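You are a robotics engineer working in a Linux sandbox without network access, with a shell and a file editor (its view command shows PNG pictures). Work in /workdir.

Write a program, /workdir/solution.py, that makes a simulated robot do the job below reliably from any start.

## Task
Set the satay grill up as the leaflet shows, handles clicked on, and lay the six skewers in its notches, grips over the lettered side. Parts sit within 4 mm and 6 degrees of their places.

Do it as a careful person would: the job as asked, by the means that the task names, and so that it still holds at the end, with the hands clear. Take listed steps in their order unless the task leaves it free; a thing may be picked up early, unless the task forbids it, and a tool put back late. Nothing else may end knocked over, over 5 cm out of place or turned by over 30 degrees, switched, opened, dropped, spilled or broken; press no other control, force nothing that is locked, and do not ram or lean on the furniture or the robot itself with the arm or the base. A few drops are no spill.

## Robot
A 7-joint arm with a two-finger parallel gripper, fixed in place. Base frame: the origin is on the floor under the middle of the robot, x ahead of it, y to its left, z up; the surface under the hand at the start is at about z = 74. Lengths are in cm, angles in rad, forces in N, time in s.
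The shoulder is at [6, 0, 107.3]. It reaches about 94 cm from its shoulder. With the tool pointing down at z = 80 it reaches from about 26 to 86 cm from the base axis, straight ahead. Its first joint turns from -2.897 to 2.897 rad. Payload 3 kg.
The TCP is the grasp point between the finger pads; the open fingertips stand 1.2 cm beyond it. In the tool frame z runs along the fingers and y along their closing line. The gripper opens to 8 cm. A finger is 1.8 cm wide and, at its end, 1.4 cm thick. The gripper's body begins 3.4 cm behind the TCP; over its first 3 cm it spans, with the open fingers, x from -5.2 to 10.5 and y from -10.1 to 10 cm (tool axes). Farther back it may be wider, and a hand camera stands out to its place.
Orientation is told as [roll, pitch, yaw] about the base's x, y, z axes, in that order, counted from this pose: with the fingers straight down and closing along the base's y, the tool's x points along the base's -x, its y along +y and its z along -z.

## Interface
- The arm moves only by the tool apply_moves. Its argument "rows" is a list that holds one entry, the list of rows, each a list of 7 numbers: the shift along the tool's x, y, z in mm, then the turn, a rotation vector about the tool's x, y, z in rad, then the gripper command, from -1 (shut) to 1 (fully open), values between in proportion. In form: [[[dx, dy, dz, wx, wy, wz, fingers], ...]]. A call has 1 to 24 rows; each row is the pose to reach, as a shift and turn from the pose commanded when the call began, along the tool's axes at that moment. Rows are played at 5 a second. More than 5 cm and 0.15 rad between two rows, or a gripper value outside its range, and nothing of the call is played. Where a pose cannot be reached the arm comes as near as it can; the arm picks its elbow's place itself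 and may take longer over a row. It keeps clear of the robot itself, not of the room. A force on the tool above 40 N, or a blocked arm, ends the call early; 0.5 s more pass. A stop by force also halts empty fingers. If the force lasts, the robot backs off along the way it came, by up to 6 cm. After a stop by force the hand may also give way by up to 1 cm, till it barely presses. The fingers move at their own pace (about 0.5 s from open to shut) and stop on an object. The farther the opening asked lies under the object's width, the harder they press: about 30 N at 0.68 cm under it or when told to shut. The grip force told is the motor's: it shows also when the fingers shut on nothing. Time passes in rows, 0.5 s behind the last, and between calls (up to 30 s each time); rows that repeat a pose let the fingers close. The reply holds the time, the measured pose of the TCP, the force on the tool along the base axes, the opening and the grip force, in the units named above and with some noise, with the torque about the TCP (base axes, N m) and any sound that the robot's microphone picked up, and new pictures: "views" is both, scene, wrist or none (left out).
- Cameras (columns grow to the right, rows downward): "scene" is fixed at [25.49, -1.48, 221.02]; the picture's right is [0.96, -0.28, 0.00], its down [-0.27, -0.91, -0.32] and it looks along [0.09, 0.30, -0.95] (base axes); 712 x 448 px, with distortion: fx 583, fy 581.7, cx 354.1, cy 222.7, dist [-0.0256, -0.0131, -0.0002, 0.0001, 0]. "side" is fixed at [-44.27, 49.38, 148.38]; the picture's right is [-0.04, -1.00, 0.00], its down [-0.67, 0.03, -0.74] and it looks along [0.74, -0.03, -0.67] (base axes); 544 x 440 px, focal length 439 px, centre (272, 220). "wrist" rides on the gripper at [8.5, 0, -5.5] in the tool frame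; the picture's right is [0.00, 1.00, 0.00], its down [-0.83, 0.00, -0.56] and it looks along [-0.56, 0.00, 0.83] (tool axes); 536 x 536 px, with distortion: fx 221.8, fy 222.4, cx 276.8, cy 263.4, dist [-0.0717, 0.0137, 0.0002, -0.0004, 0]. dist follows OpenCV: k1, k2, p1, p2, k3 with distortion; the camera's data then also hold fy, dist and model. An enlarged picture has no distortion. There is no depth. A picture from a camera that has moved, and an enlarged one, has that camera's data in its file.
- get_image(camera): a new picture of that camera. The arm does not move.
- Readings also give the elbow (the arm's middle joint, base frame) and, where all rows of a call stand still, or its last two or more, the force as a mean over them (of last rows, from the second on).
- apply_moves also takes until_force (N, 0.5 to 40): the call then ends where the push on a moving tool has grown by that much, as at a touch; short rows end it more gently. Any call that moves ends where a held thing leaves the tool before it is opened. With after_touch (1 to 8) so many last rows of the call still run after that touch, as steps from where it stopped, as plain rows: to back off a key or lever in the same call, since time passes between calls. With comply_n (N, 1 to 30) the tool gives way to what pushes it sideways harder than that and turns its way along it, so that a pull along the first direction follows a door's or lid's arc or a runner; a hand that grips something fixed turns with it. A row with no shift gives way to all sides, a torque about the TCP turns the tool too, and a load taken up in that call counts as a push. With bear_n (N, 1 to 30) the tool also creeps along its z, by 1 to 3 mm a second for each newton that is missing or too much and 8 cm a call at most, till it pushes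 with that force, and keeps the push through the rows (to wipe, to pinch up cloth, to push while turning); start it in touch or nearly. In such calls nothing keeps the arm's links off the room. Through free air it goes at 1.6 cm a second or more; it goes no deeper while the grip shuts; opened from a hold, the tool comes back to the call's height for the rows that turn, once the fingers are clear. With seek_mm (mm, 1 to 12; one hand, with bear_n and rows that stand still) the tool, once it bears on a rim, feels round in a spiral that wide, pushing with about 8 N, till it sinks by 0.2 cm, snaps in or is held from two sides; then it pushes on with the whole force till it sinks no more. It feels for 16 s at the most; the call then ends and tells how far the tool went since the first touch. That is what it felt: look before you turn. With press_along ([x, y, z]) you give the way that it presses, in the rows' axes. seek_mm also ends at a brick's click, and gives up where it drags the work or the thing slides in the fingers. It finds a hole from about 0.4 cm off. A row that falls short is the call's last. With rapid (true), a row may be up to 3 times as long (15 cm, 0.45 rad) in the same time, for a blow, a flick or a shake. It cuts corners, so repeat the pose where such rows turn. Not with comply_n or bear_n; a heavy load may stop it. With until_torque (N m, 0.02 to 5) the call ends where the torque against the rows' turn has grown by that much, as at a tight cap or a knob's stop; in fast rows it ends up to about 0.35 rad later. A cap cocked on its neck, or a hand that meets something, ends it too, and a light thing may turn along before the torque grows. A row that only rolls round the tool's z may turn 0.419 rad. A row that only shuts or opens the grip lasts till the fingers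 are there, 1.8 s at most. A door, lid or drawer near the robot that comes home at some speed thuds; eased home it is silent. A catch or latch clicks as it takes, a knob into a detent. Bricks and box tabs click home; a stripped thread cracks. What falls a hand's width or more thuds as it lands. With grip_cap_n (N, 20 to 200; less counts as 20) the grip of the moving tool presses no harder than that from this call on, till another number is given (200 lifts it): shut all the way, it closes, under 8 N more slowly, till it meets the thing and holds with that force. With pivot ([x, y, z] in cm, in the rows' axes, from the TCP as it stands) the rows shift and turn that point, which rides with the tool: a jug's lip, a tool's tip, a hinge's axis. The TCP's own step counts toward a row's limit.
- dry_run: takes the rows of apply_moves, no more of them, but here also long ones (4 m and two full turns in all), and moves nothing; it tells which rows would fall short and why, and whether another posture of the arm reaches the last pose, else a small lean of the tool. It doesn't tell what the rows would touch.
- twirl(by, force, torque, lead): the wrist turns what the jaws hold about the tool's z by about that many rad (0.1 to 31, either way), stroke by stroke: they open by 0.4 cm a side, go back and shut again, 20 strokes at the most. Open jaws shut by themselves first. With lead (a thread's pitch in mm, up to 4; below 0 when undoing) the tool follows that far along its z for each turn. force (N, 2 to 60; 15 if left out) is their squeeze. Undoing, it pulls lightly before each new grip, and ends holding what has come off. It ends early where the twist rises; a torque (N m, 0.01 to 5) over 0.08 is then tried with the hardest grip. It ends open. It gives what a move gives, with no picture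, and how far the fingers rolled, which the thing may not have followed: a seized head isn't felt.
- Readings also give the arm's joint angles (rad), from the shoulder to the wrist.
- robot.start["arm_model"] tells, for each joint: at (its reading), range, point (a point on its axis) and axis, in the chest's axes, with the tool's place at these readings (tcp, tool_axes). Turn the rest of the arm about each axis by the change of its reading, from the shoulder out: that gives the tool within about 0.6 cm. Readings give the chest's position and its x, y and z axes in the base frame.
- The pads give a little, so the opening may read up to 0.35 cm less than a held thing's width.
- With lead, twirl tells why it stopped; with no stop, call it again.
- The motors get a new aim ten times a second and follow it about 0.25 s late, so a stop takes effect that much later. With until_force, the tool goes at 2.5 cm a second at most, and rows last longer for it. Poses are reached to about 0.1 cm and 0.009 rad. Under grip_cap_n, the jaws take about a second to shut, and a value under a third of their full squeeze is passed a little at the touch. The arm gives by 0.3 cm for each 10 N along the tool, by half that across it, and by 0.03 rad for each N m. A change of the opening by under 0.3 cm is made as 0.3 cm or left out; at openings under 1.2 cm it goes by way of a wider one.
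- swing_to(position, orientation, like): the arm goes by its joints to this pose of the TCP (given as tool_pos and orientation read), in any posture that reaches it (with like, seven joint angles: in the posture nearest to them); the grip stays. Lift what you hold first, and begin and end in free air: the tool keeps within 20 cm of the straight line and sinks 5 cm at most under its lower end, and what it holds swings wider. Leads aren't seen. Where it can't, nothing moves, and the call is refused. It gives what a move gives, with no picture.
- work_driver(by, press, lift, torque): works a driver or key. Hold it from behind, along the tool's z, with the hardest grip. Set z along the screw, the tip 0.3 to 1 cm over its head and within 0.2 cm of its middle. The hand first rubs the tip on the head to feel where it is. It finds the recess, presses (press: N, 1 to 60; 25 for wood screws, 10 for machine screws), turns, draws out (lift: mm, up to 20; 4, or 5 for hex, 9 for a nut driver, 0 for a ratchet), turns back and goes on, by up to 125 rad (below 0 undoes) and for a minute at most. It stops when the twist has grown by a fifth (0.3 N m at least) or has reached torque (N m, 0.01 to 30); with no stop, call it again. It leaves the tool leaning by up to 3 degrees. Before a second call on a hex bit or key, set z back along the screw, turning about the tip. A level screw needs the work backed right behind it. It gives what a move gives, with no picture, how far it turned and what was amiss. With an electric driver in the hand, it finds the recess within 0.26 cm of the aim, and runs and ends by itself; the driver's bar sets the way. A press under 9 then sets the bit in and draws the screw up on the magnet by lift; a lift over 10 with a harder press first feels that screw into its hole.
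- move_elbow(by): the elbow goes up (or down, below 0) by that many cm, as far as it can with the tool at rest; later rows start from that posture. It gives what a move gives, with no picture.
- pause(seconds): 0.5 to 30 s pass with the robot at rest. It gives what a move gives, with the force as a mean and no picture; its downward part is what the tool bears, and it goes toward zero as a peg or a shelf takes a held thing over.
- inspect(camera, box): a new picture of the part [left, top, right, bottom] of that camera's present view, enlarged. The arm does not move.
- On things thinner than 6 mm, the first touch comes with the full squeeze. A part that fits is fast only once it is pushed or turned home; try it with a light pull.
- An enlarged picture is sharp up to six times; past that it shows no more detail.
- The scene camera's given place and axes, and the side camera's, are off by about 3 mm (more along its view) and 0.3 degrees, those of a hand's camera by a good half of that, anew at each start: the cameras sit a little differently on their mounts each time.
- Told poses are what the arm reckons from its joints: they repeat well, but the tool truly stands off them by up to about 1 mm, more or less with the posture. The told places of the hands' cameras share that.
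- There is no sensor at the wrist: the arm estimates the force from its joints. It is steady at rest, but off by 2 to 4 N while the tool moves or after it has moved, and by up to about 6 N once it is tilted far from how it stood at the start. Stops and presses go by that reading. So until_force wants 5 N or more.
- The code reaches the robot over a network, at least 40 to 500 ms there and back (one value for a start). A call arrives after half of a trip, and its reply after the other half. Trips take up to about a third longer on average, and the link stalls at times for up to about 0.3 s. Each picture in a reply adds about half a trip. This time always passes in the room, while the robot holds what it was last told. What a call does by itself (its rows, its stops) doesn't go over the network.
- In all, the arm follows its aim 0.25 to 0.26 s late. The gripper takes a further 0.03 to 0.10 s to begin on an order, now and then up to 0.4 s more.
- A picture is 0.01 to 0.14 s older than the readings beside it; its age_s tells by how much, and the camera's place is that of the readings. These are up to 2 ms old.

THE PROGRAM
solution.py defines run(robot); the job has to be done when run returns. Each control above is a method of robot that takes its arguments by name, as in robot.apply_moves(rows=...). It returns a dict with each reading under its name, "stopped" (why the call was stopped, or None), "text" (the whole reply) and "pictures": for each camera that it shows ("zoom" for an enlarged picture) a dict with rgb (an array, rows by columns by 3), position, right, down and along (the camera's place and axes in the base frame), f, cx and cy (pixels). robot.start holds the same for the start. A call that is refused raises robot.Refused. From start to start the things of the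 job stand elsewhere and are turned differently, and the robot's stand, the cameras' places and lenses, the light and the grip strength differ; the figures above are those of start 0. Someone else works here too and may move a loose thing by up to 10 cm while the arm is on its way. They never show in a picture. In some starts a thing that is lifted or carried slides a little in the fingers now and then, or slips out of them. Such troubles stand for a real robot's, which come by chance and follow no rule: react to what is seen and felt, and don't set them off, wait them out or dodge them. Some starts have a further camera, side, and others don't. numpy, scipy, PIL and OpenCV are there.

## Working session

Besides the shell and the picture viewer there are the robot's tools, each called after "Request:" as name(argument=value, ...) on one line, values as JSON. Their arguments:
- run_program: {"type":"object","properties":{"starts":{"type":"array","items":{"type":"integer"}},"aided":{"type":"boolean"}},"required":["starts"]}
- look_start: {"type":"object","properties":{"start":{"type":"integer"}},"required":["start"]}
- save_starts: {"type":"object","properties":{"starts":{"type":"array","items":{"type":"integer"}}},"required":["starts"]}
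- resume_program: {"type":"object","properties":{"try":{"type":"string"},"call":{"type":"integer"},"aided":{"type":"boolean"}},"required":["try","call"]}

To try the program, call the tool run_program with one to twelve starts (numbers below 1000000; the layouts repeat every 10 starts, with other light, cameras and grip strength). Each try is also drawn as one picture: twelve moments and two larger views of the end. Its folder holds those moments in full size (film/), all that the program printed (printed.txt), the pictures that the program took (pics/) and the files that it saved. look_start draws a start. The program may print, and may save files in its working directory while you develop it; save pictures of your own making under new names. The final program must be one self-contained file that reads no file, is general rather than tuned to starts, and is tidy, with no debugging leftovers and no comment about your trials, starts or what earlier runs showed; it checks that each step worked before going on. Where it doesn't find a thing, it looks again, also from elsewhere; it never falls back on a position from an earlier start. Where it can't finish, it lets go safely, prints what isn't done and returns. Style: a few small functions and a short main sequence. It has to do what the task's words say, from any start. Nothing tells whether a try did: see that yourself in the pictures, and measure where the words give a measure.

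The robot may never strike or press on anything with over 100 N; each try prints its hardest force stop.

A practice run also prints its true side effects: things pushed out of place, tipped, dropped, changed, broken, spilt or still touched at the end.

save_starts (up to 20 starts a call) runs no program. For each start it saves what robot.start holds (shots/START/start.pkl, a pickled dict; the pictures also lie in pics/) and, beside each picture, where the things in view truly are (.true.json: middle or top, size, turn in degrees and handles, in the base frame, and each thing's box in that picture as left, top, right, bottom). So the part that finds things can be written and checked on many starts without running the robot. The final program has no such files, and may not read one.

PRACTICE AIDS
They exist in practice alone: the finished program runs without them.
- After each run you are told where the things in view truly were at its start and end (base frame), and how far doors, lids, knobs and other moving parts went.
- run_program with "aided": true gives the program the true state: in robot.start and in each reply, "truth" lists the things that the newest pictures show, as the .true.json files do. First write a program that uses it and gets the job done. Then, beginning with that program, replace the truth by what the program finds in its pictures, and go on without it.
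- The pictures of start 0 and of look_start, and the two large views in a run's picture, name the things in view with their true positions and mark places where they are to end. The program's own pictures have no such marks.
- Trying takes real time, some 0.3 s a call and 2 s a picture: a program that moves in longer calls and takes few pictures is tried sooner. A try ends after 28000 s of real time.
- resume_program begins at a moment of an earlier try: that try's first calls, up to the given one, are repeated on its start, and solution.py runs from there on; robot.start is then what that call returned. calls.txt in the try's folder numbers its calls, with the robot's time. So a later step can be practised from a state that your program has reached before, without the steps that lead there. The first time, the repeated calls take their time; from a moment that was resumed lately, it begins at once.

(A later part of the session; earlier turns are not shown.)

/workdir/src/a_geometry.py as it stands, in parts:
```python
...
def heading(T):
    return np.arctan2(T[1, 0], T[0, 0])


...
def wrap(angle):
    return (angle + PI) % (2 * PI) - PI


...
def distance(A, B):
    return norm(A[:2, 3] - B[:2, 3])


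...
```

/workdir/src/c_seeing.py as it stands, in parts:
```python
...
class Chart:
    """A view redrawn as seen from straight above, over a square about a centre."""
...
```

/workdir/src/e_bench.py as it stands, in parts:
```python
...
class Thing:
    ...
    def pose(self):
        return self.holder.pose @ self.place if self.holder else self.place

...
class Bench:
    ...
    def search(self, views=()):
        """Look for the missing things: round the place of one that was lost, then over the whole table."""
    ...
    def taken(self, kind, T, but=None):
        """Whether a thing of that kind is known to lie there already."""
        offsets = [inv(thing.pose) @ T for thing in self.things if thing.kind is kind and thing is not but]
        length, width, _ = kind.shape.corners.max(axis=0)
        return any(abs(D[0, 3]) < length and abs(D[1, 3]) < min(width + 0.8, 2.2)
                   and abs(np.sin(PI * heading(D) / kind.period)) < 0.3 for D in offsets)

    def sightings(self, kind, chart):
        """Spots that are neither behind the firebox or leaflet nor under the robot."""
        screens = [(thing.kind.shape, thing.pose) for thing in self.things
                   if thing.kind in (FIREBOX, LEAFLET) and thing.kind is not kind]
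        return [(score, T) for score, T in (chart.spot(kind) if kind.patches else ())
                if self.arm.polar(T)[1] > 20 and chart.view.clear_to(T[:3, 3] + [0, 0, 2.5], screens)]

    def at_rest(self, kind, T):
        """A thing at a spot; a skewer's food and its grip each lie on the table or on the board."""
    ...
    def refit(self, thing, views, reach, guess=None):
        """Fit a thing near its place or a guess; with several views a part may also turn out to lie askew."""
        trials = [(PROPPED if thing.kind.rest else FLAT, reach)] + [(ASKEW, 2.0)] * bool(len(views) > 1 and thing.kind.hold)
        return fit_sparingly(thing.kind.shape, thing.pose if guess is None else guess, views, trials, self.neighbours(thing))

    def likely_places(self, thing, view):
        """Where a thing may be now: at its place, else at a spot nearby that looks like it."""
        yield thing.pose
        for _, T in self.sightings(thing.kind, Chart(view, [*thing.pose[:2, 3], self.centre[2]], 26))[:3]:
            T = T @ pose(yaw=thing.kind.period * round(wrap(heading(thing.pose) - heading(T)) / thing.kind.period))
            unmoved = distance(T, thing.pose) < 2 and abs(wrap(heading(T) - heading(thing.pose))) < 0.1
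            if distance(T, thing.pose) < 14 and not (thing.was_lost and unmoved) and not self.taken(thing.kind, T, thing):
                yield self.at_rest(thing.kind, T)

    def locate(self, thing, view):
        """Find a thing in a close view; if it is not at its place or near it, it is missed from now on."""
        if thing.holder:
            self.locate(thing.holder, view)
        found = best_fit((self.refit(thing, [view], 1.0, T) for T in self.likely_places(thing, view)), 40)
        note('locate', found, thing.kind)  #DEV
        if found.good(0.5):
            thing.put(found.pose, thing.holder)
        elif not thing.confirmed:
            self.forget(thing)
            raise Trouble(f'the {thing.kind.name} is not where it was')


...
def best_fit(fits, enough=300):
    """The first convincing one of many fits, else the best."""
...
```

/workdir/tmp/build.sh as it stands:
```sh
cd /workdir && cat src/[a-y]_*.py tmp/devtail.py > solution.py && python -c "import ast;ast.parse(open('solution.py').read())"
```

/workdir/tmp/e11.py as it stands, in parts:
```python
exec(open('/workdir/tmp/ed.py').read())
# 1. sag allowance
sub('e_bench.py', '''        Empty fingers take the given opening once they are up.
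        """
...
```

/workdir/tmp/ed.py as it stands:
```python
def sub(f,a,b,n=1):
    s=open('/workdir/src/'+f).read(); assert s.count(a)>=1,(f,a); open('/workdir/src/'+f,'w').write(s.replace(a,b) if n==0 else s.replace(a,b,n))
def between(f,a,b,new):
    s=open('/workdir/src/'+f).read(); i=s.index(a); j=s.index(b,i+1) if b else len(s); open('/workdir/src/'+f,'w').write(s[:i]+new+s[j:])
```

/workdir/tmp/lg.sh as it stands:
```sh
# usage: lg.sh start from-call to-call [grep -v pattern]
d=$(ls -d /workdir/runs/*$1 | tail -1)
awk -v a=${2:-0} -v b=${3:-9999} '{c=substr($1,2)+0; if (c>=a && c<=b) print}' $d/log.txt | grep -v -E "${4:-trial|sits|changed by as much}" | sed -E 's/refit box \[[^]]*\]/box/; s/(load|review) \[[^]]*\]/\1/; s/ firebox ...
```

```bash
cd /workdir; cat src/c_seeing.py
```

```text
# ---------------------------------------------------------------- pictures

def ramp(value, low, high):
    return np.clip((value - low) / (high - low), 0, 1)


def likeness(material, colour):
    """How well colours (log brightness, log red/green, log green/blue) suit a material, 0 to 1."""
    _, red, yellow = np.moveaxis(colour, -1, 0)
    if material == 'teal':
        return ramp(-red, 0.06, 0.2) * ramp(yellow, 0.5, 0.3)
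    if material == 'brown':
        return ramp(red - 0.5 * yellow, 0.06, 0.14)
    if material == 'bamboo':
        return ramp(yellow - 0.7 * red, 0.08, 0.2) * ramp(red, -0.1, 0)
    if material == 'wood':
        return ramp(red, 0.05, 0.12) * ramp(yellow, 0.11, 0.2)
    if material == 'green':
        return ramp(-red, 0.08, 0.2) * ramp(yellow, 0.25, 0.45)
    if material == 'orange':
        return ramp(red, 0.1, 0.2) * ramp(yellow, 0.15, 0.3) * ramp(yellow - 2.5 * red, 0.1, -0.1)
    if material == 'food':
        return ramp(np.hypot(red, yellow), 0.18, 0.32)
    return ramp(np.hypot(red, yellow), 0.2, 0.1)


@dataclass
class Camera:
    """What has been learnt about a camera: the error of its told pose, and its colour cast."""
    mount: np.ndarray = field(default_factory=lambda: np.eye(4))
    greys: list = field(default_factory=list)

    @property
    def cast(self):
        return np.r_[0, np.median(self.greys[:7], axis=0)]


class View:
    """A picture with its geometry; `hidden` lists (shape, pose) of what rides in front of the lens."""

    def __init__(self, picture, camera, hidden=()):
        self.picture, self.camera, self.hidden = picture, camera, list(hidden)
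        axes = np.column_stack([picture['right'], picture['down'], picture['along']])
        self.told = step_pose(np.r_[picture['position'], Rotation.from_matrix(axes).as_rotvec()])
        rgb = picture['rgb'].astype(np.float32) + 4
        red, green, blue = cv2.split(np.log(cv2.GaussianBlur(rgb, (0, 0), 0.8)))
        self.image = cv2.merge([np.log(cv2.GaussianBlur(rgb.mean(axis=2), (0, 0), 0.6)), red - green, green - blue])
        camera.greys.append(np.percentile(self.image[::4, ::4, 1:], 20, axis=(0, 1)))

    @property
    def frame(self):
        return self.told @ self.camera.mount

    @property
    def eye(self):
        return self.frame[:3, 3]

    def project(self, points):
        """Pixel positions; far outside the picture for points that the lens does not take in."""
        local = apply(inv(self.frame), points)
        depth = np.maximum(local[..., 2], 1e-3)
        x, y = np.clip(local[..., 0] / depth, -2, 2), np.clip(local[..., 1] / depth, -2, 2)
        k1, k2, p1, p2, k3 = self.picture.get('dist', np.zeros(5))
        r2 = x * x + y * y
        gain = 1 + r2 * (k1 + r2 * (k2 + r2 * k3))
        u = self.picture['f'] * (x * gain + 2 * p1 * x * y + p2 * (r2 + 2 * x * x)) + self.picture['cx']
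        v = self.picture.get('fy', self.picture['f']) * (y * gain + p1 * (r2 + 2 * y * y) + 2 * p2 * x * y) + self.picture['cy']
        return np.where(((r2 < 3.5) & (depth > 1))[..., None], np.stack([u, v], -1) - 0.5, -1000.0)

    def sees(self, points, margin=3):
        pixel = self.project(points)
        return ((pixel > margin) & (pixel < np.array(self.image.shape[1::-1]) - 1 - margin)).all(axis=-1)

    def clear_to(self, point, others):
        """Whether nothing that is known stands between the lens and a point."""
        return all(shape.entries(T, self.eye, [point]).min() > 1 for shape, T in [*self.hidden, *others])

    def colours(self, points):
        """The colours at a two-dimensional array of points."""
        pixel = self.project(points).astype(np.float32)
        return cv2.remap(self.image, pixel, None, cv2.INTER_LINEAR, borderMode=cv2.BORDER_REPLICATE) - self.camera.cast


# ---------------------------------------------------------------- spotting things

CELL = 0.4


class Chart:
    """A view redrawn as seen from straight above, over a square about a centre."""

    def __init__(self, view, centre, half):
        self.view, self.layers = view, {}
        steps = np.arange(-half, half, CELL)
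        self.grid = np.stack([*np.meshgrid(centre[0] + steps, centre[1] + steps), np.full((len(steps),) * 2, centre[2])], -1)

    def layer(self, material, z):
        """How much each cell at that height looks like the material."""
        if (material, z) not in self.layers:
            points = self.grid + [0, 0, z]
            colour = self.view.colours(points).astype(np.float32)
            window = np.ones((int((13 if material == 'black' else 6.2) / CELL) | 1,) * 2)
            darkness = cv2.morphologyEx(colour[..., 0], cv2.MORPH_BLACKHAT, window)
            if material == 'ink':
                suits = ramp(darkness, 0.1, 0.35)
            elif material == 'white':
                backdrop = colour[..., 0] + darkness
                suits = ramp(backdrop - cv2.blur(backdrop, window.shape), 0, 0.05)
            elif material == 'black':
                suits = ramp(darkness, 0.4, 0.85) * ramp(np.hypot(colour[..., 1], colour[..., 2]), 0.3, 0.18)
            elif material == 'brown':
                suits = ramp(darkness, 0.15, 0.35) * likeness('brown', colour)
            else:
                suits = likeness(material, colour)
            self.layers[material, z] = (suits * self.view.sees(points)).astype(np.float32)
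        return self.layers[material, z]

    def spot(self, kind, least=0.3):
        """The places that look like this kind of thing, as (score, pose), best first."""
        best, best_yaw = np.zeros((2, *self.grid.shape[:2]))
        turns = int(kind.period * min(np.ptp(kind.shape.corners[:, :2], axis=0).max(), 22) / 1.4)
        for yaw in np.arange(turns) * kind.period / turns:
            scores = [cv2.filter2D(self.layer(patch.material, patch.z), -1, stencil(patch, yaw))
                      for patch in kind.patches]
            score = np.prod(np.maximum(scores, 0.03), axis=0) ** (1 / len(scores))
            best_yaw[score > best], best = yaw, np.maximum(best, score)
        peaks = np.nonzero((best > least) & (best == ndimage.maximum_filter(best, int(4 / CELL))))
        spots = [(score, pose(*point + [0, 0, kind.rest], yaw))
                 for score, point, yaw in zip(best[peaks], self.grid[peaks], best_yaw[peaks])]
        return sorted(spots, key=lambda spot: -spot[0])


@lru_cache(2048)
def stencil(patch, yaw):
    """The filter that takes the mean inside a turned patch less the mean outside it."""
    size = max(np.hypot(max(np.abs(span(x))), max(np.abs(span(y)))) for x, y in patch.inside + patch.outside)
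    steps = CELL * np.arange(-int(size / CELL) - 1, int(size / CELL) + 2)
    turned = (steps[None] + 1j * steps[:, None]) * np.exp(-1j * yaw)

    def within(value, extent):
        low, high = span(extent)
        return ramp(np.minimum(value - low, high - value), -CELL / 2, CELL / 2)

    def mean(rectangles):
        cover = sum(within(turned.real, x) * within(turned.imag, y) for x, y in rectangles)
        return cover / max(np.sum(cover), 1)

    return (mean(patch.inside) - 1.8 * mean(patch.outside)).astype(np.float32)


# ---------------------------------------------------------------- fitting shapes to edges

NOISE, FAINT = 4, 0.07


def edge_candidates(view, shape, T, reach, others):
    """For each outline point: how a step of the part or camera moves it, and the edges found across it."""
    point, along, out, material = shape.outline(T, view.eye, [*view.hidden, *others])
    seen = view.sees(point, 6)
    point, along, out, material = point[seen], along[seen], out[seen], material[seen]
    if len(point) == 0:
        return np.zeros((0, 12)), np.zeros((0, 41)), np.zeros((0, 41)), np.zeros(0)
    pixel = 0.02 / norm(view.project(point + 0.02 * out) - view.project(point), axis=1)
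    stride = np.maximum(0.7 * pixel, reach / 20)[:, None]
    offset = stride * np.arange(-23, 24)
    line = point[:, None] + offset[..., None] * out[:, None]
    taps = np.array([view.colours(line + k * along[:, None]) for k in (-0.24, -0.12, 0, 0.12, 0.24)])
    colour = taps.mean(axis=0)
    change, noise = (norm((c[:, 2:] - c[:, :-2]) * [1, 1.2, 1], axis=2) for c in (colour, (taps[:2] - taps[3:]).sum(axis=0) / 4))
    before, middle, after = change[:, 1:-3], change[:, 2:-2], change[:, 3:-1]
    peak = (middle >= before) & (middle > after)
    offset = offset[:, 3:-3] + peak * stride * 0.5 * (after - before) / np.maximum(2 * middle - before - after, 1e-6)
    faint = np.clip(NOISE * np.median(noise, axis=1, keepdims=True), FAINT, 0.25)
    strength = peak * middle ** 2 / (middle ** 2 + faint ** 2)
    for name in set(material):
        own = colour[material == name]
        strength[material == name] *= np.maximum(*(edge_likeness(name, own[:, k:k - 6], own[:, 6:]) for k in (0, 1)))
    levers = []
    for frame, sign in ((T, 1), (view.frame, -1)):
        normal = sign * out @ frame[:3, :3]
        levers += [normal, np.cross(apply(inv(frame), point), normal)]
    return np.hstack(levers), offset, strength, pixel


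def edge_likeness(material, inside, outside):
    """How well the colours on the two sides of an edge suit the material, 0 to 1."""
    brighter = ramp(outside[..., 0] - inside[..., 0], 0.05, 0.35)
    if material in ('steel', 'sheet', 'paper', 'white'):
        return 1
    if material == 'black':
        return brighter * (0.4 + 0.6 * likeness('plain', inside))
    if material == 'charcoal':
        return (0.7 + 0.3 * brighter) * (0.3 + 0.7 * likeness('plain', inside))
    if material == 'crease':
        return 0.3 + 0.7 * likeness('plain', inside) * likeness('plain', outside)
    return likeness(material, inside) * (1 - 0.7 * likeness(material, outside))


def vote(lever, offset, strength, slack, reach):
    """The step within reach that brings the most outline points onto edges, found by sampling round the best so far."""
    dice = np.random.default_rng(0).normal(size=(6, 500, 6))
    stride, rows = (offset[:, -1] - offset[:, 0]) / 40, np.arange(len(lever))
    spread = np.minimum(slack, 0.5 * reach / np.sqrt((lever ** 2).mean(axis=0) + 1e-9))
    merit = ndimage.gaussian_filter1d(ndimage.maximum_filter1d(strength, 3), 1.2, mode='constant')
    best = np.zeros((1, 6))
    for throw, width in zip(dice, (1, 0.7, 0.5, 0.3, 0.2, 0.1)):
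        steps = np.vstack([best, np.resize(best, throw.shape) + throw * spread * width])
        columns = np.clip(np.round(steps @ lever.T / stride).astype(int) + 20, 0, 40)
        score = merit[rows, columns].mean(axis=1) - 0.008 * ((steps / slack) ** 2).sum(axis=1)
        best = steps[np.argsort(-score)[:25]]
    return best[0]


@dataclass
class Fit:
    pose: np.ndarray
    support: float
    points: int

    def good(self, support=0.5, points=20):
        return self.support >= support and self.points >= points

    def merit(self, enough=300):
        return self.support ** 2 * min(self.points, enough)


def fit(shape, guess, views, slack, reach=0.6, others=(), mount_slack=(1e-6,) * 6):
    """Move a shape from the guess onto the pictures' edges.

    The slack says how far each of the six freedoms (in the shape's axes) is likely to be off.
    With mount_slack the camera's mount is corrected along with it.
    """
    T, camera = guess, views[0].camera
    mount = camera.mount
    stiffness = 1 / np.r_[slack, mount_slack] ** 2
    for reach in (reach, reach / 2, min(reach / 4, 0.2)):
        found = [edge_candidates(view, shape, T, reach, others) for view in views]
        lever, offset, strength, pixel = (np.concatenate(column) for column in zip(*found))
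        if len(pixel) < 8:
            return Fit(guess, 0.0, len(pixel))
        drift = np.r_[step_between(guess, T), step_between(mount, camera.mount)]
        step, rows = np.zeros(12), np.arange(len(pixel))
        if T is guess:
            step[:6] = vote(lever[:, :6], offset, strength, slack, reach)
        for share in (0.25, 0.2, 0.15, 0.15):
            window = np.hypot(share * reach, 1.2 * pixel)
            score = strength * np.exp(-0.5 * ((offset - (lever @ step)[:, None]) / window[:, None]) ** 2)
            best = score.argmax(axis=1)
            weight = score[rows, best] / (pixel ** 2 + 0.06 ** 2) * min(1, 40 * len(views) / len(pixel))
            step = np.linalg.solve((lever.T * weight) @ lever + np.diag(stiffness),
                                   lever.T @ (weight * offset[rows, best]) - stiffness * drift)
        T = T @ step_pose(step[:6])
        camera.mount = camera.mount @ step_pose(step[6:])
    near = np.abs(offset - (lever @ step)[:, None]) < (1.2 * pixel + 0.04)[:, None]
    return Fit(T, float(ramp((strength * near).max(axis=1), 0.15, 0.45).mean()), len(pixel))


def fit_sparingly(shape, guess, views, trials, others):
    """Fit with each (slack, reach) in turn; a freer fit counts only where it is clearly better."""
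    best = None
    for slack, reach in trials:
        found = fit(shape, guess, views, slack, reach, others)
        note('   trial', found)  #DEV
        if not best or found.good(max(best.support + 0.18, 0.5), 0.7 * best.points):
            best = found
        if best.good(0.82):
            break
    return best
```

```bash
cd /workdir; cat src/f_plans.py; cat src/d_arm.py
```

```text
# ---------------------------------------------------------------- planning

@dataclass
class Plan:
    """Where the tool meets a thing, in the thing's frame; then it is to be slid by `shift` or put at `goal`."""
    thing: Thing
    grip: np.ndarray
    opening: float
    goal: np.ndarray = None
    shift: np.ndarray = None

    @property
    def tool(self):
        return self.thing.pose @ self.grip


def grips(kind):
    """The tool's poses for pinching a part, in the part's frame, the best first."""
    hold = kind.hold
    return [tool_at(x, 0, hold.tips + FINGERTIP * np.cos(pitch) + 0.9 * abs(np.sin(pitch)), yaw, pitch)
            for pitch in hold.pitches for x in hold.along for yaw in hold.yaws]


def presses(kind):
    """The tool's poses for pressing on top of a part, in the part's frame, the best first."""
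    spots = [*((x, kind.hold.top) for x in kind.hold.along), *kind.hold.ledges]
    return [tips_at(x, 0, z, yaw, pitch * DEG)
            for pitch in (0, 15, -15, 25, 35, 45) for x, z in spots for yaw in np.arange(24) * PI / 12]


def ways_in(bench, holder, seats):
    """The pairs of grip and goal (in the holder's frame) with which the hand can fill one of the seats."""
    ways = []
    for seat in seats:
        kind, opening = seat.kind, seat.kind.hold.width + seat.kind.hold.release
        ground = bench.ground(*(thing for thing in bench.things if thing.kind is kind))
        goals = [seat.place @ pose(yaw=yaw) for yaw in np.arange(0, 2 * PI, kind.period)]
        ways += [(grip, goal) for grip in grips(kind) for goal in goals
                 if bench.is_free(shifted(holder.pose @ goal @ grip, z=seat.drop), opening, ground, 0)]
    if not ways:
        raise Trouble('the place for the next part is out of reach')
    return ways


def plan_grasp(bench, thing, ways, ground, shift=(0, 0), rooms=(1.6, 0.8, 0.35)):
    """The best grasp of a thing as it would lie after a shift, away from where the hand has bumped; None if there is none."""
    for room, (grip, goal) in itertools.product(rooms, ways):
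        T, opening = shifted(thing.pose @ grip, *shift), thing.kind.hold.width + room
        if all(distance(T, bump) > 1.8 for bump in bench.bumps) and bench.is_free(T, opening, ground, 0.2 * (room > 0.5)):
            return Plan(thing, grip, opening, goal)
    return None


def slides(bench, parts, ways, ground, obstacles):
    """Free shifts along the table after which the parts can be grasped with room to spare, the shortest first."""
    skin = np.vstack([apply(thing.pose, thing.kind.shape.skin) for thing in {*parts, parts[0].holder or parts[0]}])
    middle = skin.mean(axis=0)[:2]
    skin = skin[obstacles.height(skin, 0.2) < skin[:, 2] + 1]
    step, overhang = max(obstacles.overlap(skin, 0.2) + 0.1, 0.4), max(bench.overhang(middle) + 0.5, -2)
    found = []
    for bearing in np.arange(36) * PI / 18:
        graspable = 0
        for length in range(1, 35):
            shift = length * np.array([np.cos(bearing), np.sin(bearing)])
            if obstacles.overlap(skin + [*shift, 0], 0.2) > step or bench.overhang(middle + shift) > overhang:
                break
            graspable = graspable + 1 if all(plan_grasp(bench, part, ways, ground, shift, [1.6]) for part in parts) else 0
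            if graspable == 3:
                found.append(shift)
                break
    return sorted(found, key=norm)


def plan_slide(bench, thing, shifts, ground):
    """The first of the shifts that the hand can follow: the stand is held by an end block, the rest pressed on top."""
    opening = STAND.hold.width + 1.6 if thing.kind is STAND else 0.0
    holds = [grip for grip in (grips(STAND) if opening else presses(thing.kind)) if bench.is_free(thing.pose @ grip, opening, ground)]
    for shift, grip in itertools.product(shifts, holds):
        shares = np.linspace(1, 0, int(norm(shift)) + 2)
        if all(bench.is_free(shifted(thing.pose @ grip, *share * shift), opening, ground) for share in shares):
            return Plan(thing, grip, opening, shift=shift)
    return None


def plan_fetch(bench, kind, ways):
    """A grasp of a part in one of these ways; failing that, a slide that brings one within grasp."""
    parts = sorted(bench.loose(kind), key=lambda part: (not part.was_lost, bench.arm.polar(pose(*part.grip_point))[1]))
    parts = [part for part in parts if bench.over_box(part)] or parts
    for part in parts:
        if plan := plan_grasp(bench, part, ways, bench.ground(part)):
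            return plan
    pushable = [thing for thing in bench.things if thing.kind.hold and thing.kind is not STAND and not thing.holder]
    for pushed in ([], pushable):
        for part in parts:
            mover = part.holder or part
            cargo = [other for other in parts if (other.holder or other) is mover]
            ground, obstacles = bench.ground(mover, *cargo), bench.ground(mover, *cargo, *pushed, ceiling=5.5)
            if plan := plan_slide(bench, mover, slides(bench, cargo, ways, ground, obstacles), ground):
                return plan
    bench.bumps.clear()
    for part in parts:
        if part.was_lost and not part.holder:
            bench.forget(part)
    raise Trouble(f'no {kind.name} can be reached' if parts else f'no {kind.name} was found')


def way_out(bench, part):
    """The lengthwise shift that frees a part which lies partly under the firebox; zero for any other."""
    skin, cover = apply(part.pose, part.kind.shape.skin), Ground(bench.centre, [bench.box])
    if skin[:, 2].min() < bench.centre[2] + FLOOR and cover.overlap(skin, 0.7) > 3:
        for shift in np.outer(sorted(range(-16, 17), key=abs), level(part.pose)[:3, 0]):
            if cover.overlap(skin + shift, 1.5) < 3:
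                return shift[:2]
    return np.zeros(2)


def clear_spot(bench):
    """The nearest pose on the table for the held part that is within easy reach and has room all round, else the one it had."""
    arm, ground, grip = bench.arm, bench.ground(), bench.grip
    bearings = arm.polar(bench.box.pose)[0] + np.arange(-1.3, 1.3, 0.04)
    tools = [arm.from_polar(bearing, radius, bench.centre[2] + grip[2, 3], twist)
             for bearing in bearings for radius in range(36, 62, 2) for twist in (0, PI / 2)]
    tools = sorted((T for T in tools if bench.overhang(T[:2, 3]) < -5), key=lambda T: distance(T, arm.tool))
    for room, T in itertools.product((8, 6, 5), tools):
        if ground.height(T[:3, 3], room) < bench.centre[2] + 0.1 and all(
                bench.is_free(T @ pose(0, side * room), 6, ground) for side in SIDES):
            return T @ inv(grip)
    return bench.taken_from[0]


# ---------------------------------------------------------------- the arm

DOWN = np.diag([-1.0, 1.0, -1.0, 1.0])
FINGERTIP = 1.2
TWIST_MIDDLE, TWIST_RANGE = 0.78, 2.65
WRIST_BALL = 7.5 * unit(np.array(list(itertools.product(np.linspace(-1, 1, 7), np.linspace(-1, 1, 7), [-0.6]))))


def tool_at(x, y, z, yaw=0.0, pitch=0.0, roll=0.0):
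    """A tool pose; at zero angles it points down, with the camera on its -x side."""
    return pose(x, y, z, yaw, pitch, roll) @ DOWN


def tips_at(x, y, z, yaw=0.0, pitch=0.0):
    """The tool pose that has the lowest edge of the fingertips at a point."""
    T = tool_at(0, 0, 0, yaw, pitch)
    return shifted(T, *([x, y, z] - apply(T, [0.9 * np.sign(-pitch), 0, FINGERTIP])))


class Arm:
    def __init__(self, robot):
        self.robot, self.reply = robot, robot.start
        self.shoulder = np.array(robot.start['chest position']) + robot.start['arm_model']['point'][1]
        self.cameras = {name: Camera() for name in robot.start['pictures']}
        self.asked_opening = self.opening

    @property
    def tool(self):
        return tool_at(*self.reply['tool_pos'], *self.reply['orientation'][::-1])

    @property
    def opening(self):
        return self.reply['opening']

    def wrist(self, T):
        inwards = unit(apply(inv(T), self.shoulder)[:2])
        return apply(T, [*(8.8 * inwards), -20.7])

    def reaches(self, T):
        """Whether the wrist stays well inside its range of distance and twist."""
        x, y, _ = apply(inv(T), self.shoulder)
        stretch = self.wrist(T) - self.shoulder
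        return norm(stretch[:2]) > 21.5 and norm(stretch) < 71 and abs(wrap(np.arctan2(y, x) - TWIST_MIDDLE)) < TWIST_RANGE

    def polar(self, T):
        """A pose as bearing and radius from the shoulder, height, twist and lean."""
        x, y, _ = T[:3, 3] - self.shoulder
        bearing = np.arctan2(y, x)
        turn = Rotation.from_matrix((pose(yaw=-bearing) @ T @ DOWN)[:3, :3])
        twist = TWIST_MIDDLE + wrap(2 * np.arctan2(*turn.as_quat()[2:]) - TWIST_MIDDLE)
        lean = (turn * Rotation.from_euler('z', -twist)).as_rotvec()
        return np.array([bearing, np.hypot(x, y), T[2, 3], twist, *lean[:2]])

    def from_polar(self, bearing, radius, z, twist=0.0, *lean):
        lean = lean or (0.0, 0.0)
        return pose(*self.shoulder[:2], z, bearing) @ step_pose([radius, 0, 0, *lean, 0]) @ tool_at(0, 0, 0, twist)

    def arc(self, A, B):
        """Poses from A to B, going round the shoulder."""
        start, change = self.polar(A), self.polar(B) - self.polar(A)
        turn = np.hypot(change[0] + change[3], norm(change[4:]))
        count = int(max(np.hypot(change[0] * (start[1] + max(change[1], 0)), norm(change[1:3])) / 3, turn / 0.11)) + 1
        return [self.from_polar(*(start + change * i / count)) for i in range(count + 1)]

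    @staticmethod
    def line(A, B, pace):
        """Poses from A to B, at most `pace` cm apart."""
        step = step_between(A, B)
        count = int(np.ceil(max(norm(step[:3]) / pace, norm(step[3:]) / min(0.12, 0.08 * pace), 1)))
        return [A @ step_pose(step * (i + 1) / count) for i in range(count)]

    def command(self, control, **arguments):
        try:
            self.reply = control(**arguments)
        except self.robot.Refused as refusal:
            raise Trouble(f'a move was refused ({refusal})') from None

    def follow(self, path, **options):
        """Play a list of poses; returns whether it ran to its end."""
        fingers = float(np.clip(self.asked_opening / 4 - 1, -1, 1))
        for first in range(0, len(path), 24):
            tool = self.tool
            rows = [[*(step_between(tool, T) * [10, 10, 10, 1, 1, 1]).tolist(), fingers] for T in path[first:first + 24]]
            self.command(self.robot.apply_moves, rows=[rows], **options)
            note_reply(self.reply, path[first:first + 24][-1])  #DEV
            if self.reply['stopped'] or norm(step_between(self.tool, path[first:first + 24][-1])[:3]) > 1.5:
                return False
        return True

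    def move(self, T, pace=2.5, **options):
        return self.follow(self.line(self.tool, T, pace), **options)

    def settle(self, T):
        """Go to a pose close by, and trim away what the arm falls short of it."""
        for _ in range(3):
            error = step_between(self.tool, T)
            if norm(error[:3]) < 0.05 and norm(error[3:]) < 0.006:
                break
            self.move(T, 1.0)

    def rise(self, height, pace=2.0, **options):
        return self.move(shifted(self.tool, z=height), pace, **options)

    def set_opening(self, opening, **options):
        self.asked_opening = opening
        self.follow([self.tool] * 2, **options)

    def grips(self, width):
        """Whether the fingers press on something of that width."""
        return self.reply['finger_force'] > 2.5 and -min(0.45, width / 2) < self.opening - width < 0.3

    def heard(self, sound):
        return sound in str(self.reply.get('heard'))

    def look(self, name='wrist'):
        reply = self.robot.get_image(camera=name)
        note_picture(self, name); dev_truth(reply)  #DEV
        return View(reply['pictures'][name], self.cameras[name], [(hand_shape(round(self.opening, 1)), self.tool)])
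```

```bash
cd /workdir; cat src/b_parts.py | sed -n 60,206p; grep -h " locate " runs/0[56]*/log.txt | head -5
```

```text
    """The hand in the tool's frame."""
    solids = [prism([(-2.0, -3.4), (2.0, -3.4), (2.7, -10.6), (-2.7, -10.6)], 1, 10.2, 'white'),
              block((-5.2, -2.0), 1.7, (-8.2, -4.5), 'white'),
              prism([(9.4, -4.6), (10.9, -6.6), (9.0, -8.0), (7.6, -6.0)], 1, 1.6, 'camera'),
              block(4.6, (-9.2, 9.2), (-14.5, -10.6), 'white')]
    for side in SIDES:
        inner, outer = side * opening / 2, side * (opening / 2 + 1.4)
        shank = [(inner + side * 0.8, -0.55), (outer, -0.55), (outer + side * 1.1, -2.3),
                 (outer + side * 1.1, -3.4), (inner + side * 0.8, -3.4)]
        solids += [block(0.9, (inner, outer), (-0.55, 1.2), 'black'), prism(shank, 0, 1.05, 'white')]
    for solid in solids:
        solid.traced = False
    return Shape(solids)


def leaflet_shape():
    """The leaning sheet and the wall behind it; origin under the sheet's lower edge."""
    return Shape([prism([(0, 0), (14.9, 25.7), (16, 25.7), (16, 0)], 0, 21, 'paper'),
                  block(70, (16, 30), (0, 27), 'paper', traced=False)], 1.5)


def log_shape():
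    return Shape([prism([(1.95 * np.cos(a), 1.7 + 1.95 * np.sin(a)) for a in np.arange(6) * PI / 3], 0, 4.25, 'charcoal')], 0.3)


def handle_shape():
    return Shape([block(4.13, 1.1, (0, 1.35), 'brown'), block(4.13, 1.1, (1.3, 2.4), 'brown', 0.25)], 0.25)


def stand_shape():
    return Shape([block(9, 4, (0, 0.5), 'wood'), *(block((side * 7, side * 9), 4, (0, 1.5), 'wood') for side in SIDES)])


@dataclass(frozen=True)
class Patch:
    """Seen from above at height z, the material fills the rectangles inside and is absent from those outside."""
    material: str
    z: float
    inside: tuple
    outside: tuple


def ring(x, y, width):
    """Four rectangles round one of half widths x and y."""
    return (*(((side * x, side * (x + width)), y) for side in SIDES),
            *((x + width, (side * y, side * (y + width))) for side in SIDES))


def stripes(places, half_width, y):
    return tuple(((x - half_width, x + half_width), y) for x in places)


def leaflet_patches():
    """Three rows of drawings and the title."""
    rows = [Patch('ink', 1.73 * y, stripes((-13.6, 0, 13.6), 3, (y - 0.8, y + 0.8)),
                  stripes((-19.9, -6.8, 6.8, 19.9), 1, (y - 1, y + 1))) for y in (2.35, 6.5, 10.8)]
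    return rows + [Patch('ink', 24.3, stripes([-11.5], 8.5, (13.7, 14.4)), stripes([9.5], 9.5, (13.7, 14.4)))]


def skewer_patches(food):
    return [Patch('brown', 1.6, stripes([-11.6], 2.2, 0.5), (((-14, -9.2), (1.1, 1.9)), ((-14, -9.2), (-1.9, -1.1)))),
            Patch('food', 1.8, ((5, 1.2),), ((8, (2.0, 2.6)), (8, (-2.6, -2.0)), *stripes((-6.4, 6.4), 0.6, 2))),
            Patch(food, 1.8, stripes((-3.75, 3.75), 1.25, 1.2), ())]


@dataclass(frozen=True)
class Hold:
    """How a part is pinched: its width and top there, the fingertips' height, and the choices of place and angle.

    The fingers open by `release` to let it go; `ledges` are further places (x, z) where it may be pressed on.
    They close to `shut`, with at most `force` newtons.
    """
    width: float
    top: float
    tips: float
    along: tuple = (0.0,)
    pitches: tuple = (0.0,)
    yaws: tuple = (0.0, PI)
    release: float = 1.2
    ledges: tuple = ()
    shut: float = 0.0
    force: float = 200.0


@dataclass(eq=False)
class Kind:
    """A kind of thing; it looks the same again after a turn by `period`, and its origin rests `rest` above its support."""
    name: str
    count: int
    shape: Shape
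    patches: list
    hold: Hold = None
    period: float = PI
    rest: float = 0.0


SKEWER_HOLD = Hold(1.4, 0.58, -0.55, (-11.0, -10.2, -12.6), (0.0, 15 * DEG, -15 * DEG, 30 * DEG),
                   ledges=((-7.2, 0.1), (7.2, 0.1)), shut=1.03, force=20.0)
FIREBOX = Kind('firebox', 1, firebox_shape(), [Patch('wood', RIM, ((13.8, 6.6),), ring(14.4, 7.2, 1.2))])
LEAFLET = Kind('leaflet', 1, leaflet_shape(), leaflet_patches(), period=2 * PI)
BOARD = Kind('board', 1, Shape([block(*BOARD_SIZE[:2], (0, BOARD_SIZE[2]), 'white')], 0.8),
             [Patch('white', 0.8, ring(10.8, 13.8, 1.2), ring(12.7, 15.7, 1.2))])
STAND = Kind('rail stand', 1, stand_shape(), [Patch('wood', 0.8, ((8.7, 3.7),), ring(9.7, 4.7, 1.5))],
             Hold(2.0, 1.5, 0.7, (8.0, -8.0), yaws=(PI / 2, -PI / 2)))
HANDLE = Kind('handle', 2, handle_shape(), [Patch('brown', 1.3, ((4.0, 1.0),), ring(4.8, 1.9, 1.0))],
              Hold(2.2, 2.4, 1.2, (0.0, -2.0, 2.0), release=0.3))
GRATE = Kind('grate', 1, grate_shape(),
             [Patch('black', 0.5, stripes((-5.0, -1.67, 1.67, 5.0), 0.35, 13.5), stripes((-6.7, -3.33, 0, 3.33, 6.7), 0.5, 13.5))],
             Hold(1.0, 4.5, 2.8, pitches=(0.0, 15 * DEG)))
LOG = Kind('log', 4, log_shape(), [Patch('black', 1.8, ((4.0, 1.6),), ring(4.9, 2.5, 0.8))],
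           Hold(3.9, 3.4, 1.2, (0.0, -3.3, 3.3), release=0.3))
RAIL = Kind('rail', 2, rail_shape(), [], Hold(0.3, 3.6, 2.3))
FALLEN_RAIL = Kind('fallen rail', 0, fallen_rail_shape(), [], Hold(3.6, 0.3, -0.05, release=0.7), 2 * PI)
SHRIMP = Kind('shrimp skewer', 4, skewer_shape(3.3, 1.4), skewer_patches('orange'), SKEWER_HOLD, 2 * PI, 0.7)
VEGETABLE = Kind('vegetable skewer', 2, skewer_shape(2.9, 1.7), skewer_patches('green'), SKEWER_HOLD, 2 * PI, 0.8)


@dataclass(eq=False)
class Seat:
    """A place in the firebox; its part goes in by the poses in `way` and is let go `drop` above it.

    The part counts as seated when the share `proof` of its outline is seen no more than `play` off.
    """
    kind: Kind
    place: np.ndarray
    drop: float = 0.05
    play: float = 0.26
    proof: float = 0.4
    way: tuple = ()


def skewer_seats(*notches):
    return [Seat(VEGETABLE if i % 3 == 1 else SHRIMP, pose(NOTCHES[i], 0, SLOT_FLOOR + NOTCH_FLOOR + 0.15, PI / 2), play=0.2)
            for i in notches]


HANDLE_SEATS = [Seat(HANDLE, pose(side * PEG_X, 0, TAB, PI / 2), RIM + 0.12 - TAB - HANDLE.hold.tips) for side in SIDES]
GRATE_SEATS = [Seat(GRATE, pose(0, 0, LEDGE, PI / 2))]
LOG_SEATS = [Seat(LOG, pose(side * x, 0, LEDGE + 0.6, PI / 2), drop) for x, drop in ((9.33, 0.05), (3.85, 1.1)) for side in SIDES]
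END_FIRST = (*(pose(x, 0, z, pitch=3.5 * DEG) for x, z in ((-0.45, 3.4), (-0.45, 1.85), (0.25, 1.85))), pose(0.15, 0, 1.2))
RAIL_SEATS = [Seat(RAIL, pose(0, side * SLOT_Y, SLOT_FLOOR), play=0.6, proof=0.5, way=END_FIRST) for side in SIDES]
SKEWER_SEATS = skewer_seats(1, 0, 2, 4, 3, 5)
SEATS = HANDLE_SEATS + GRATE_SEATS + LOG_SEATS + RAIL_SEATS + SKEWER_SEATS

# A fallen rail is laid aslant on the edge of the rail stand's blocks, where it comes to lean with its teeth up.
RAIL_PROPS = [Seat(FALLEN_RAIL, pose(yaw=yaw) @ pose(x, -4, 1.5, roll=slant * DEG) @ pose(0, -0.5))
              for slant in (20, 14, 7, 0) for x in (0, -5, 5) for yaw in (0, PI)]
[29 76s] locate [16.06 39.27 74.09 168.9 0.08 -0.05] s=1.00 n=166 err=[-0.1 0. 0.1 -0.1] handle
[31 78s] locate [16.03 39.26 74.1 169.07 0.04 0.] s=1.00 n=134 err=[0. 0. 0.1 0.1] handle
[52 107s] locate [17.98 60.47 74.01 28.26 -0.08 0.01] s=1.00 n=166 err=[-0.1 0.1 0. 0.3] handle
[54 108s] locate [17.98 60.47 74.02 28.4 -0.13 0.07] s=1.00 n=134 err=[0. 0.1 0. 0.4] handle
[81 145s] locate [28.3 53.81 74.05 139.03 0.21 0.13] s=0.99 n=426 err=[-0.1 -0.1 0.1 0.] grate
```

```bash
cd /workdir; python - <<'E'
import glob,re,collections,numpy as np
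D=collections.defaultdict(list)
for f in glob.glob('runs/05[5-9]*/log.txt')+glob.glob('runs/060*/log.txt'):
    for l in open(f):
        m=re.search(r'locate \[.*?\] s=([\d.]+) n=(\d+) (?:err=\[(.*?)\])? ?(.*)',l)
        if m:
            e=[float(x) for x in m[3].split()] if m[3] else [0,0,0,0]
            D[m[4].strip()].append((float(m[1]),int(m[2]),np.hypot(e[0],e[1]),f.split('/')[1],l.split(']')[0]))
for k,v in D.items():
    n=np.array([x[1] for x in v]); s=np.array([x[0] for x in v])
    print(k,len(v),'n pct',np.percentile(n,[0,1,5,50]).round(),'s pct',np.percentile(s,[0,1,5,50]).round(2))
    for x in v:
        if x[1]<60 and x[0]>=0.5: print('    ',x)
E
```

```text
handle 153 n pct [ 99. 100. 102. 134.] s pct [0.94 0.95 0.97 1.  ]
grate 72 n pct [368. 369. 371. 402.] s pct [0.76 0.87 0.95 0.98]
log 427 n pct [ 30.  43. 110. 179.] s pct [0.17 0.55 0.68 0.85]
     (0.89, 43, np.float64(0.0), '059_start131', '[156 246s')
     (0.95, 41, np.float64(0.0), '057_start121', '[151 233s')
     (0.97, 31, np.float64(0.0), '060_start141', '[106 193s')
     (0.97, 30, np.float64(0.0), '060_start141', '[113 204s')
     (0.98, 43, np.float64(0.0), '060_start141', '[165 285s')
     (0.86, 42, np.float64(0.1), '060_start151', '[161 318s')
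rail stand 322 n pct [ 38.  64.  70. 140.] s pct [0.68 0.72 0.86 0.97]
     (0.97, 38, np.float64(0.0), '059_start137', '[317 537s')
     (0.98, 52, np.float64(0.0), '059_start137', '[384 656s')
rail 197 n pct [324. 357. 361. 397.] s pct [0.71 0.76 0.89 0.97]
vegetable skewer 194 n pct [32. 34. 59. 72.] s pct [0.66 0.77 0.88 0.99]
     (0.66, 49, np.float64(0.2), '057_start116', '[475 782s')
     (0.98, 32, np.float64(0.1), '057_start116', '[477 785s')
     (0.93, 59, np.float64(0.2), '057_start123', '[390 540s')
     (0.97, 38, np.float64(0.1414213562373095), '057_start118', '[404 613s')
     (0.97, 59, np.float64(0.1), '057_start114', '[384 600s')
     (0.97, 36, np.float64(0.1414213562373095), '059_start138', '[451 714s')
     (0.87, 58, np.float64(0.2), '059_start133', '[455 754s')
     (0.97, 34, np.float64(0.1414213562373095), '060_start148', '[427 624s')
     (0.78, 57, np.float64(0.1), '060_start143', '[388 625s')
     (0.66, 48, np.float64(0.1), '060_start146', '[457 624s')
     (0.97, 32, np.float64(0.0), '060_start146', '[459 626s')
tilt=21 shrimp skewer 10 n pct [64. 64. 65. 87.] s pct [0.85 0.86 0.89 0.98]
shrimp skewer 266 n pct [41. 65. 68. 83.] s pct [0.82 0.83 0.88 0.98]
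     (0.92, 41, np.float64(1.2041594578792296), '059_start139', '[439 950s')
tilt=180 shrimp skewer 6 n pct [66. 66. 68. 84.] s pct [0.95 0.95 0.96 0.99]
tilt=23 shrimp skewer 5 n pct [76. 76. 76. 88.] s pct [0.94 0.94 0.94 0.98]
tilt=5 rail 8 n pct [398. 399. 404. 432.] s pct [0.85 0.85 0.85 0.96]
tilt=90 vegetable skewer 8 n pct [32. 34. 44. 78.] s pct [0.73 0.73 0.74 0.87]
     (0.76, 32, np.float64(3.1240998703626617), '059_start132', '[523 855s')
tilt=18 shrimp skewer 3 n pct [64. 64. 65. 78.] s pct [0.98 0.98 0.98 0.99]
tilt=4 rail 4 n pct [370. 370. 370. 380.] s pct [0.87 0.87 0.87 0.9 ]
tilt=9 rail 3 n pct [264. 266. 274. 366.] s pct [0.79 0.79 0.79 0.79]
tilt=15 shrimp skewer 8 n pct [64. 64. 65. 86.] s pct [0.93 0.93 0.94 0.98]
tilt=156 shrimp skewer 2 n pct [66. 66. 67. 78.] s pct [0.94 0.94 0.94 0.97]
fallen rail 6 n pct [212. 212. 214. 230.] s pct [0.17 0.18 0.2  0.79]
tilt=180 handle 4 n pct [100. 100. 100. 117.] s pct [0.96 0.96 0.97 1.  ]
tilt=90 handle 2 n pct [100. 100. 100. 100.] s pct [1. 1. 1. 1.]
tilt=29 shrimp skewer 6 n pct [68. 68. 68. 86.] s pct [0.93 0.93 0.94 0.98]
tilt=1 vegetable skewer 2 n pct [81. 81. 81. 85.] s pct [0.96 0.96 0.96 0.97]
tilt=10 vegetable skewer 8 n pct [72. 72. 73. 84.] s pct [0.99 0.99 0.99 1.  ]
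tilt=5 vegetable skewer 4 n pct [72. 72. 72. 80.] s pct [0.76 0.76 0.77 0.88]
tilt=22 shrimp skewer 6 n pct [73. 73. 75. 85.] s pct [0.86 0.86 0.88 0.96]
tilt=9 shrimp skewer 16 n pct [73. 73. 73. 82.] s pct [0.73 0.74 0.78 0.88]
tilt=3 vegetable skewer 2 n pct [72. 72. 73. 79.] s pct [0.91 0.91 0.91 0.92]
tilt=8 shrimp skewer 2 n pct [57. 57. 58. 68.] s pct [0.7  0.7  0.7  0.72]
     (0.75, 57, np.float64(0.282842712474619), '059_start138', '[538 847s')
tilt=60 log 5 n pct [112. 113. 116. 143.] s pct [0.55 0.55 0.55 0.77]
tilt=16 rail 14 n pct [336. 336. 337. 368.] s pct [0.87 0.87 0.87 0.9 ]
tilt=120 log 6 n pct [178. 178. 178. 179.] s pct [0.83 0.83 0.84 0.91]
```

```bash
cd /workdir; W=190 sh tmp/lg.sh 059_start131 148 166 'sits|changed by'; echo; W=190 sh tmp/lg.sh 057_start121 145 158 'sits|changed by'; echo;  W=190 sh tmp/lg.sh 060_start151 155 168 'sits|changed by'
```

```text
[151] box s=0.98 n=252 err=[0. 0. 0.1 -0.1]
[151] trial [49.27 40.07 78.86 43.27 -0.01 0.01] s=0.82 n=143
[151] trial [62.01 26.56 78.86 42.93 -0.04 0.] s=0.97 n=143
[151] review s=0.82 n=143 err=[0. 0. 0.1 0.3] log off [-0.05 -0.06 0. 0.41 -0.01 0.01]
[151] review s=0.97 n=143 err=[0. 0. 0.1 -0.1] log off [0.1 0.04 0. 0.07 -0.04 0.]
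[151] PLAN log [55.05 50.77 74.03 135.83 0.01 0.01] grip [0. 0.56 4.79 -90. 15. 0.] 0.000 [-3.5 6.06]
[154] trial [55.11 50.77 74.03 135.9 0.02 0.02] s=1.00 n=101
[154] locate [55.11 50.77 74.03 135.9 0.02 0.02] s=1.00 n=101 err=[0. 0.1 0. -0.1] log
[156] trial [55.09 50.76 74.03 136.14 0.02 0.02] s=0.89 n=43
[156] locate [55.09 50.76 74.03 136.14 0.02 0.02] s=0.89 n=43 err=[0. 0. 0. 0.1] log
[161] PLAN log [51.64 56.82 74.03 136.14 0.02 0.02] grip [3.3 0. 2.4 0. 0. 0.] 5.500 None
[163] trial [51.79 56.47 74.03 135.81 0.03 0.] s=0.99 n=158
[163] locate [51.79 56.47 74.03 135.81 0.03 0.] s=0.99 n=158 err=[0. 0. 0. -0.2] log
[165] trial [51.75 56.49 74.04 135.83 0.02 -0.02] s=0.98 n=158
[165] locate [51.75 56.49 74.04 135.83 0.02 -0.02] s=0.98 n=158 err=[-0.1 0. 0. -0.2] log

[146] box s=0.86 n=252 err=[0. 0. 0.1 -0.5]
[146] trial [49.29 40.1 78.89 42.57 -0.04 0.02] s=0.79 n=143
[146] trial [62.04 26.36 78.89 42.53 -0.07 -0.04] s=0.94 n=143
[146] review s=0.79 n=143 err=[0. 0. 0.1 -0.4] log off [-0.05 -0.04 0. 0.04 -0.04 0.02]
[146] review s=0.94 n=143 err=[-0.1 0. 0.1 0.5] log off [0.07 -0.12 0. 0. -0.07 -0.04]
[146] PLAN log [55.07 50.72 74.01 135.54 0.18 -0.05] grip [0. 0.56 4.79 -90. 15. 0.] 0.000 [-3.5 6.06]
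[149] trial [55.12 50.72 74. 135.55 0.19 -0.06] s=0.99 n=91
[149] locate [55.12 50.72 74. 135.55 0.19 -0.06] s=0.99 n=91 err=[0. 0. 0. -0.4] log
[151] trial [55.14 50.73 74. 135.53 0.19 -0.07] s=0.95 n=41
[151] locate [55.14 50.73 74. 135.53 0.19 -0.07] s=0.95 n=41 err=[0. 0. 0. -0.5] log
[156] PLAN log [51.68 56.78 74. 135.53 0.19 -0.07] grip [3.3 0. 2.4 0. 0. 0.] 5.500 None
[158] trial [51.71 56.7 74. 134.93 0.2 -0.06] s=0.99 n=158
[158] locate [51.71 56.7 74. 134.93 0.2 -0.06] s=0.99 n=158 err=[0. 0. 0. -0.1] log

[156] box s=0.85 n=253 err=[0. 0. 0. -0.7]
[156] trial [49.24 40.19 78.84 42.28 -0.02 0.01] s=0.72 n=254
[156] trial [49.27 40.16 78.95 42.05 -0.4 0.4] s=0.72 n=253
[156] review s=0.72 n=254 err=[0. 0. 0. 0.3] log off [-0.06 0.04 0.01 -0.05 -0.02 0.01]
[156] PLAN log [55.11 50.75 73.98 135.52 0.1 -0.07] grip [0. 0.56 4.79 -90. 15. 0.] 0.000 [-3.5 6.06]
[159] trial [55.06 50.75 73.98 135.39 0.1 -0.06] s=0.99 n=92
[159] locate [55.06 50.75 73.98 135.39 0.1 -0.06] s=0.99 n=92 err=[-0.1 0. 0. -0.6] log
[161] trial [55.08 50.78 73.99 135.26 0.1 -0.06] s=0.86 n=42
[161] locate [55.08 50.78 73.99 135.26 0.1 -0.06] s=0.86 n=42 err=[-0.1 0. 0. -0.7] log
[166] PLAN log [51.58 56.82 73.99 135.26 0.1 -0.06] grip [3.3 0. 2.4 0. 0. 0.] 5.500 None
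[168] trial [51.54 56.63 73.99 135.37 0.1 -0.05] s=0.97 n=158
[168] locate [51.54 56.63 73.99 135.37 0.1 -0.05] s=0.97 n=158 err=[0. -0.1 0. -0.6] log
```

```bash
cd /workdir; cp -r src old/src_v8; python - <<'E'
exec(open('/workdir/tmp/ed.py').read())
between('e_bench.py','    def likely_places(self','    def locate(self','''    def likely_fits(self, thing, view):
        """Fits of a thing at its place, then at spots nearby that look like it and hold no other of its kind."""
        yield self.refit(thing, [view], 1.0)
        for _, T in self.sightings(thing.kind, Chart(view, [*thing.pose[:2, 3], self.centre[2]], 26))[:3]:
            T = T @ pose(yaw=thing.kind.period * round(wrap(heading(thing.pose) - heading(T)) / thing.kind.period))
            unmoved = distance(T, thing.pose) < 2 and abs(wrap(heading(T) - heading(thing.pose))) < 0.1
            if distance(T, thing.pose) < 14 and not (thing.was_lost and unmoved):
                found = self.refit(thing, [view], 1.0, self.at_rest(thing.kind, T))
                if not any(self.taken(thing.kind, place, thing) for place in (T, found.pose)):
                    yield found

''')
sub('e_bench.py','found = best_fit((self.refit(thing, [view], 1.0, T) for T in self.likely_places(thing, view)), 40)','found = best_fit(self.likely_fits(thing, view), 40)')
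E
grep -n likely_places src/* tmp/*.py; sh tmp/build.sh
```

```text
(no output)
```

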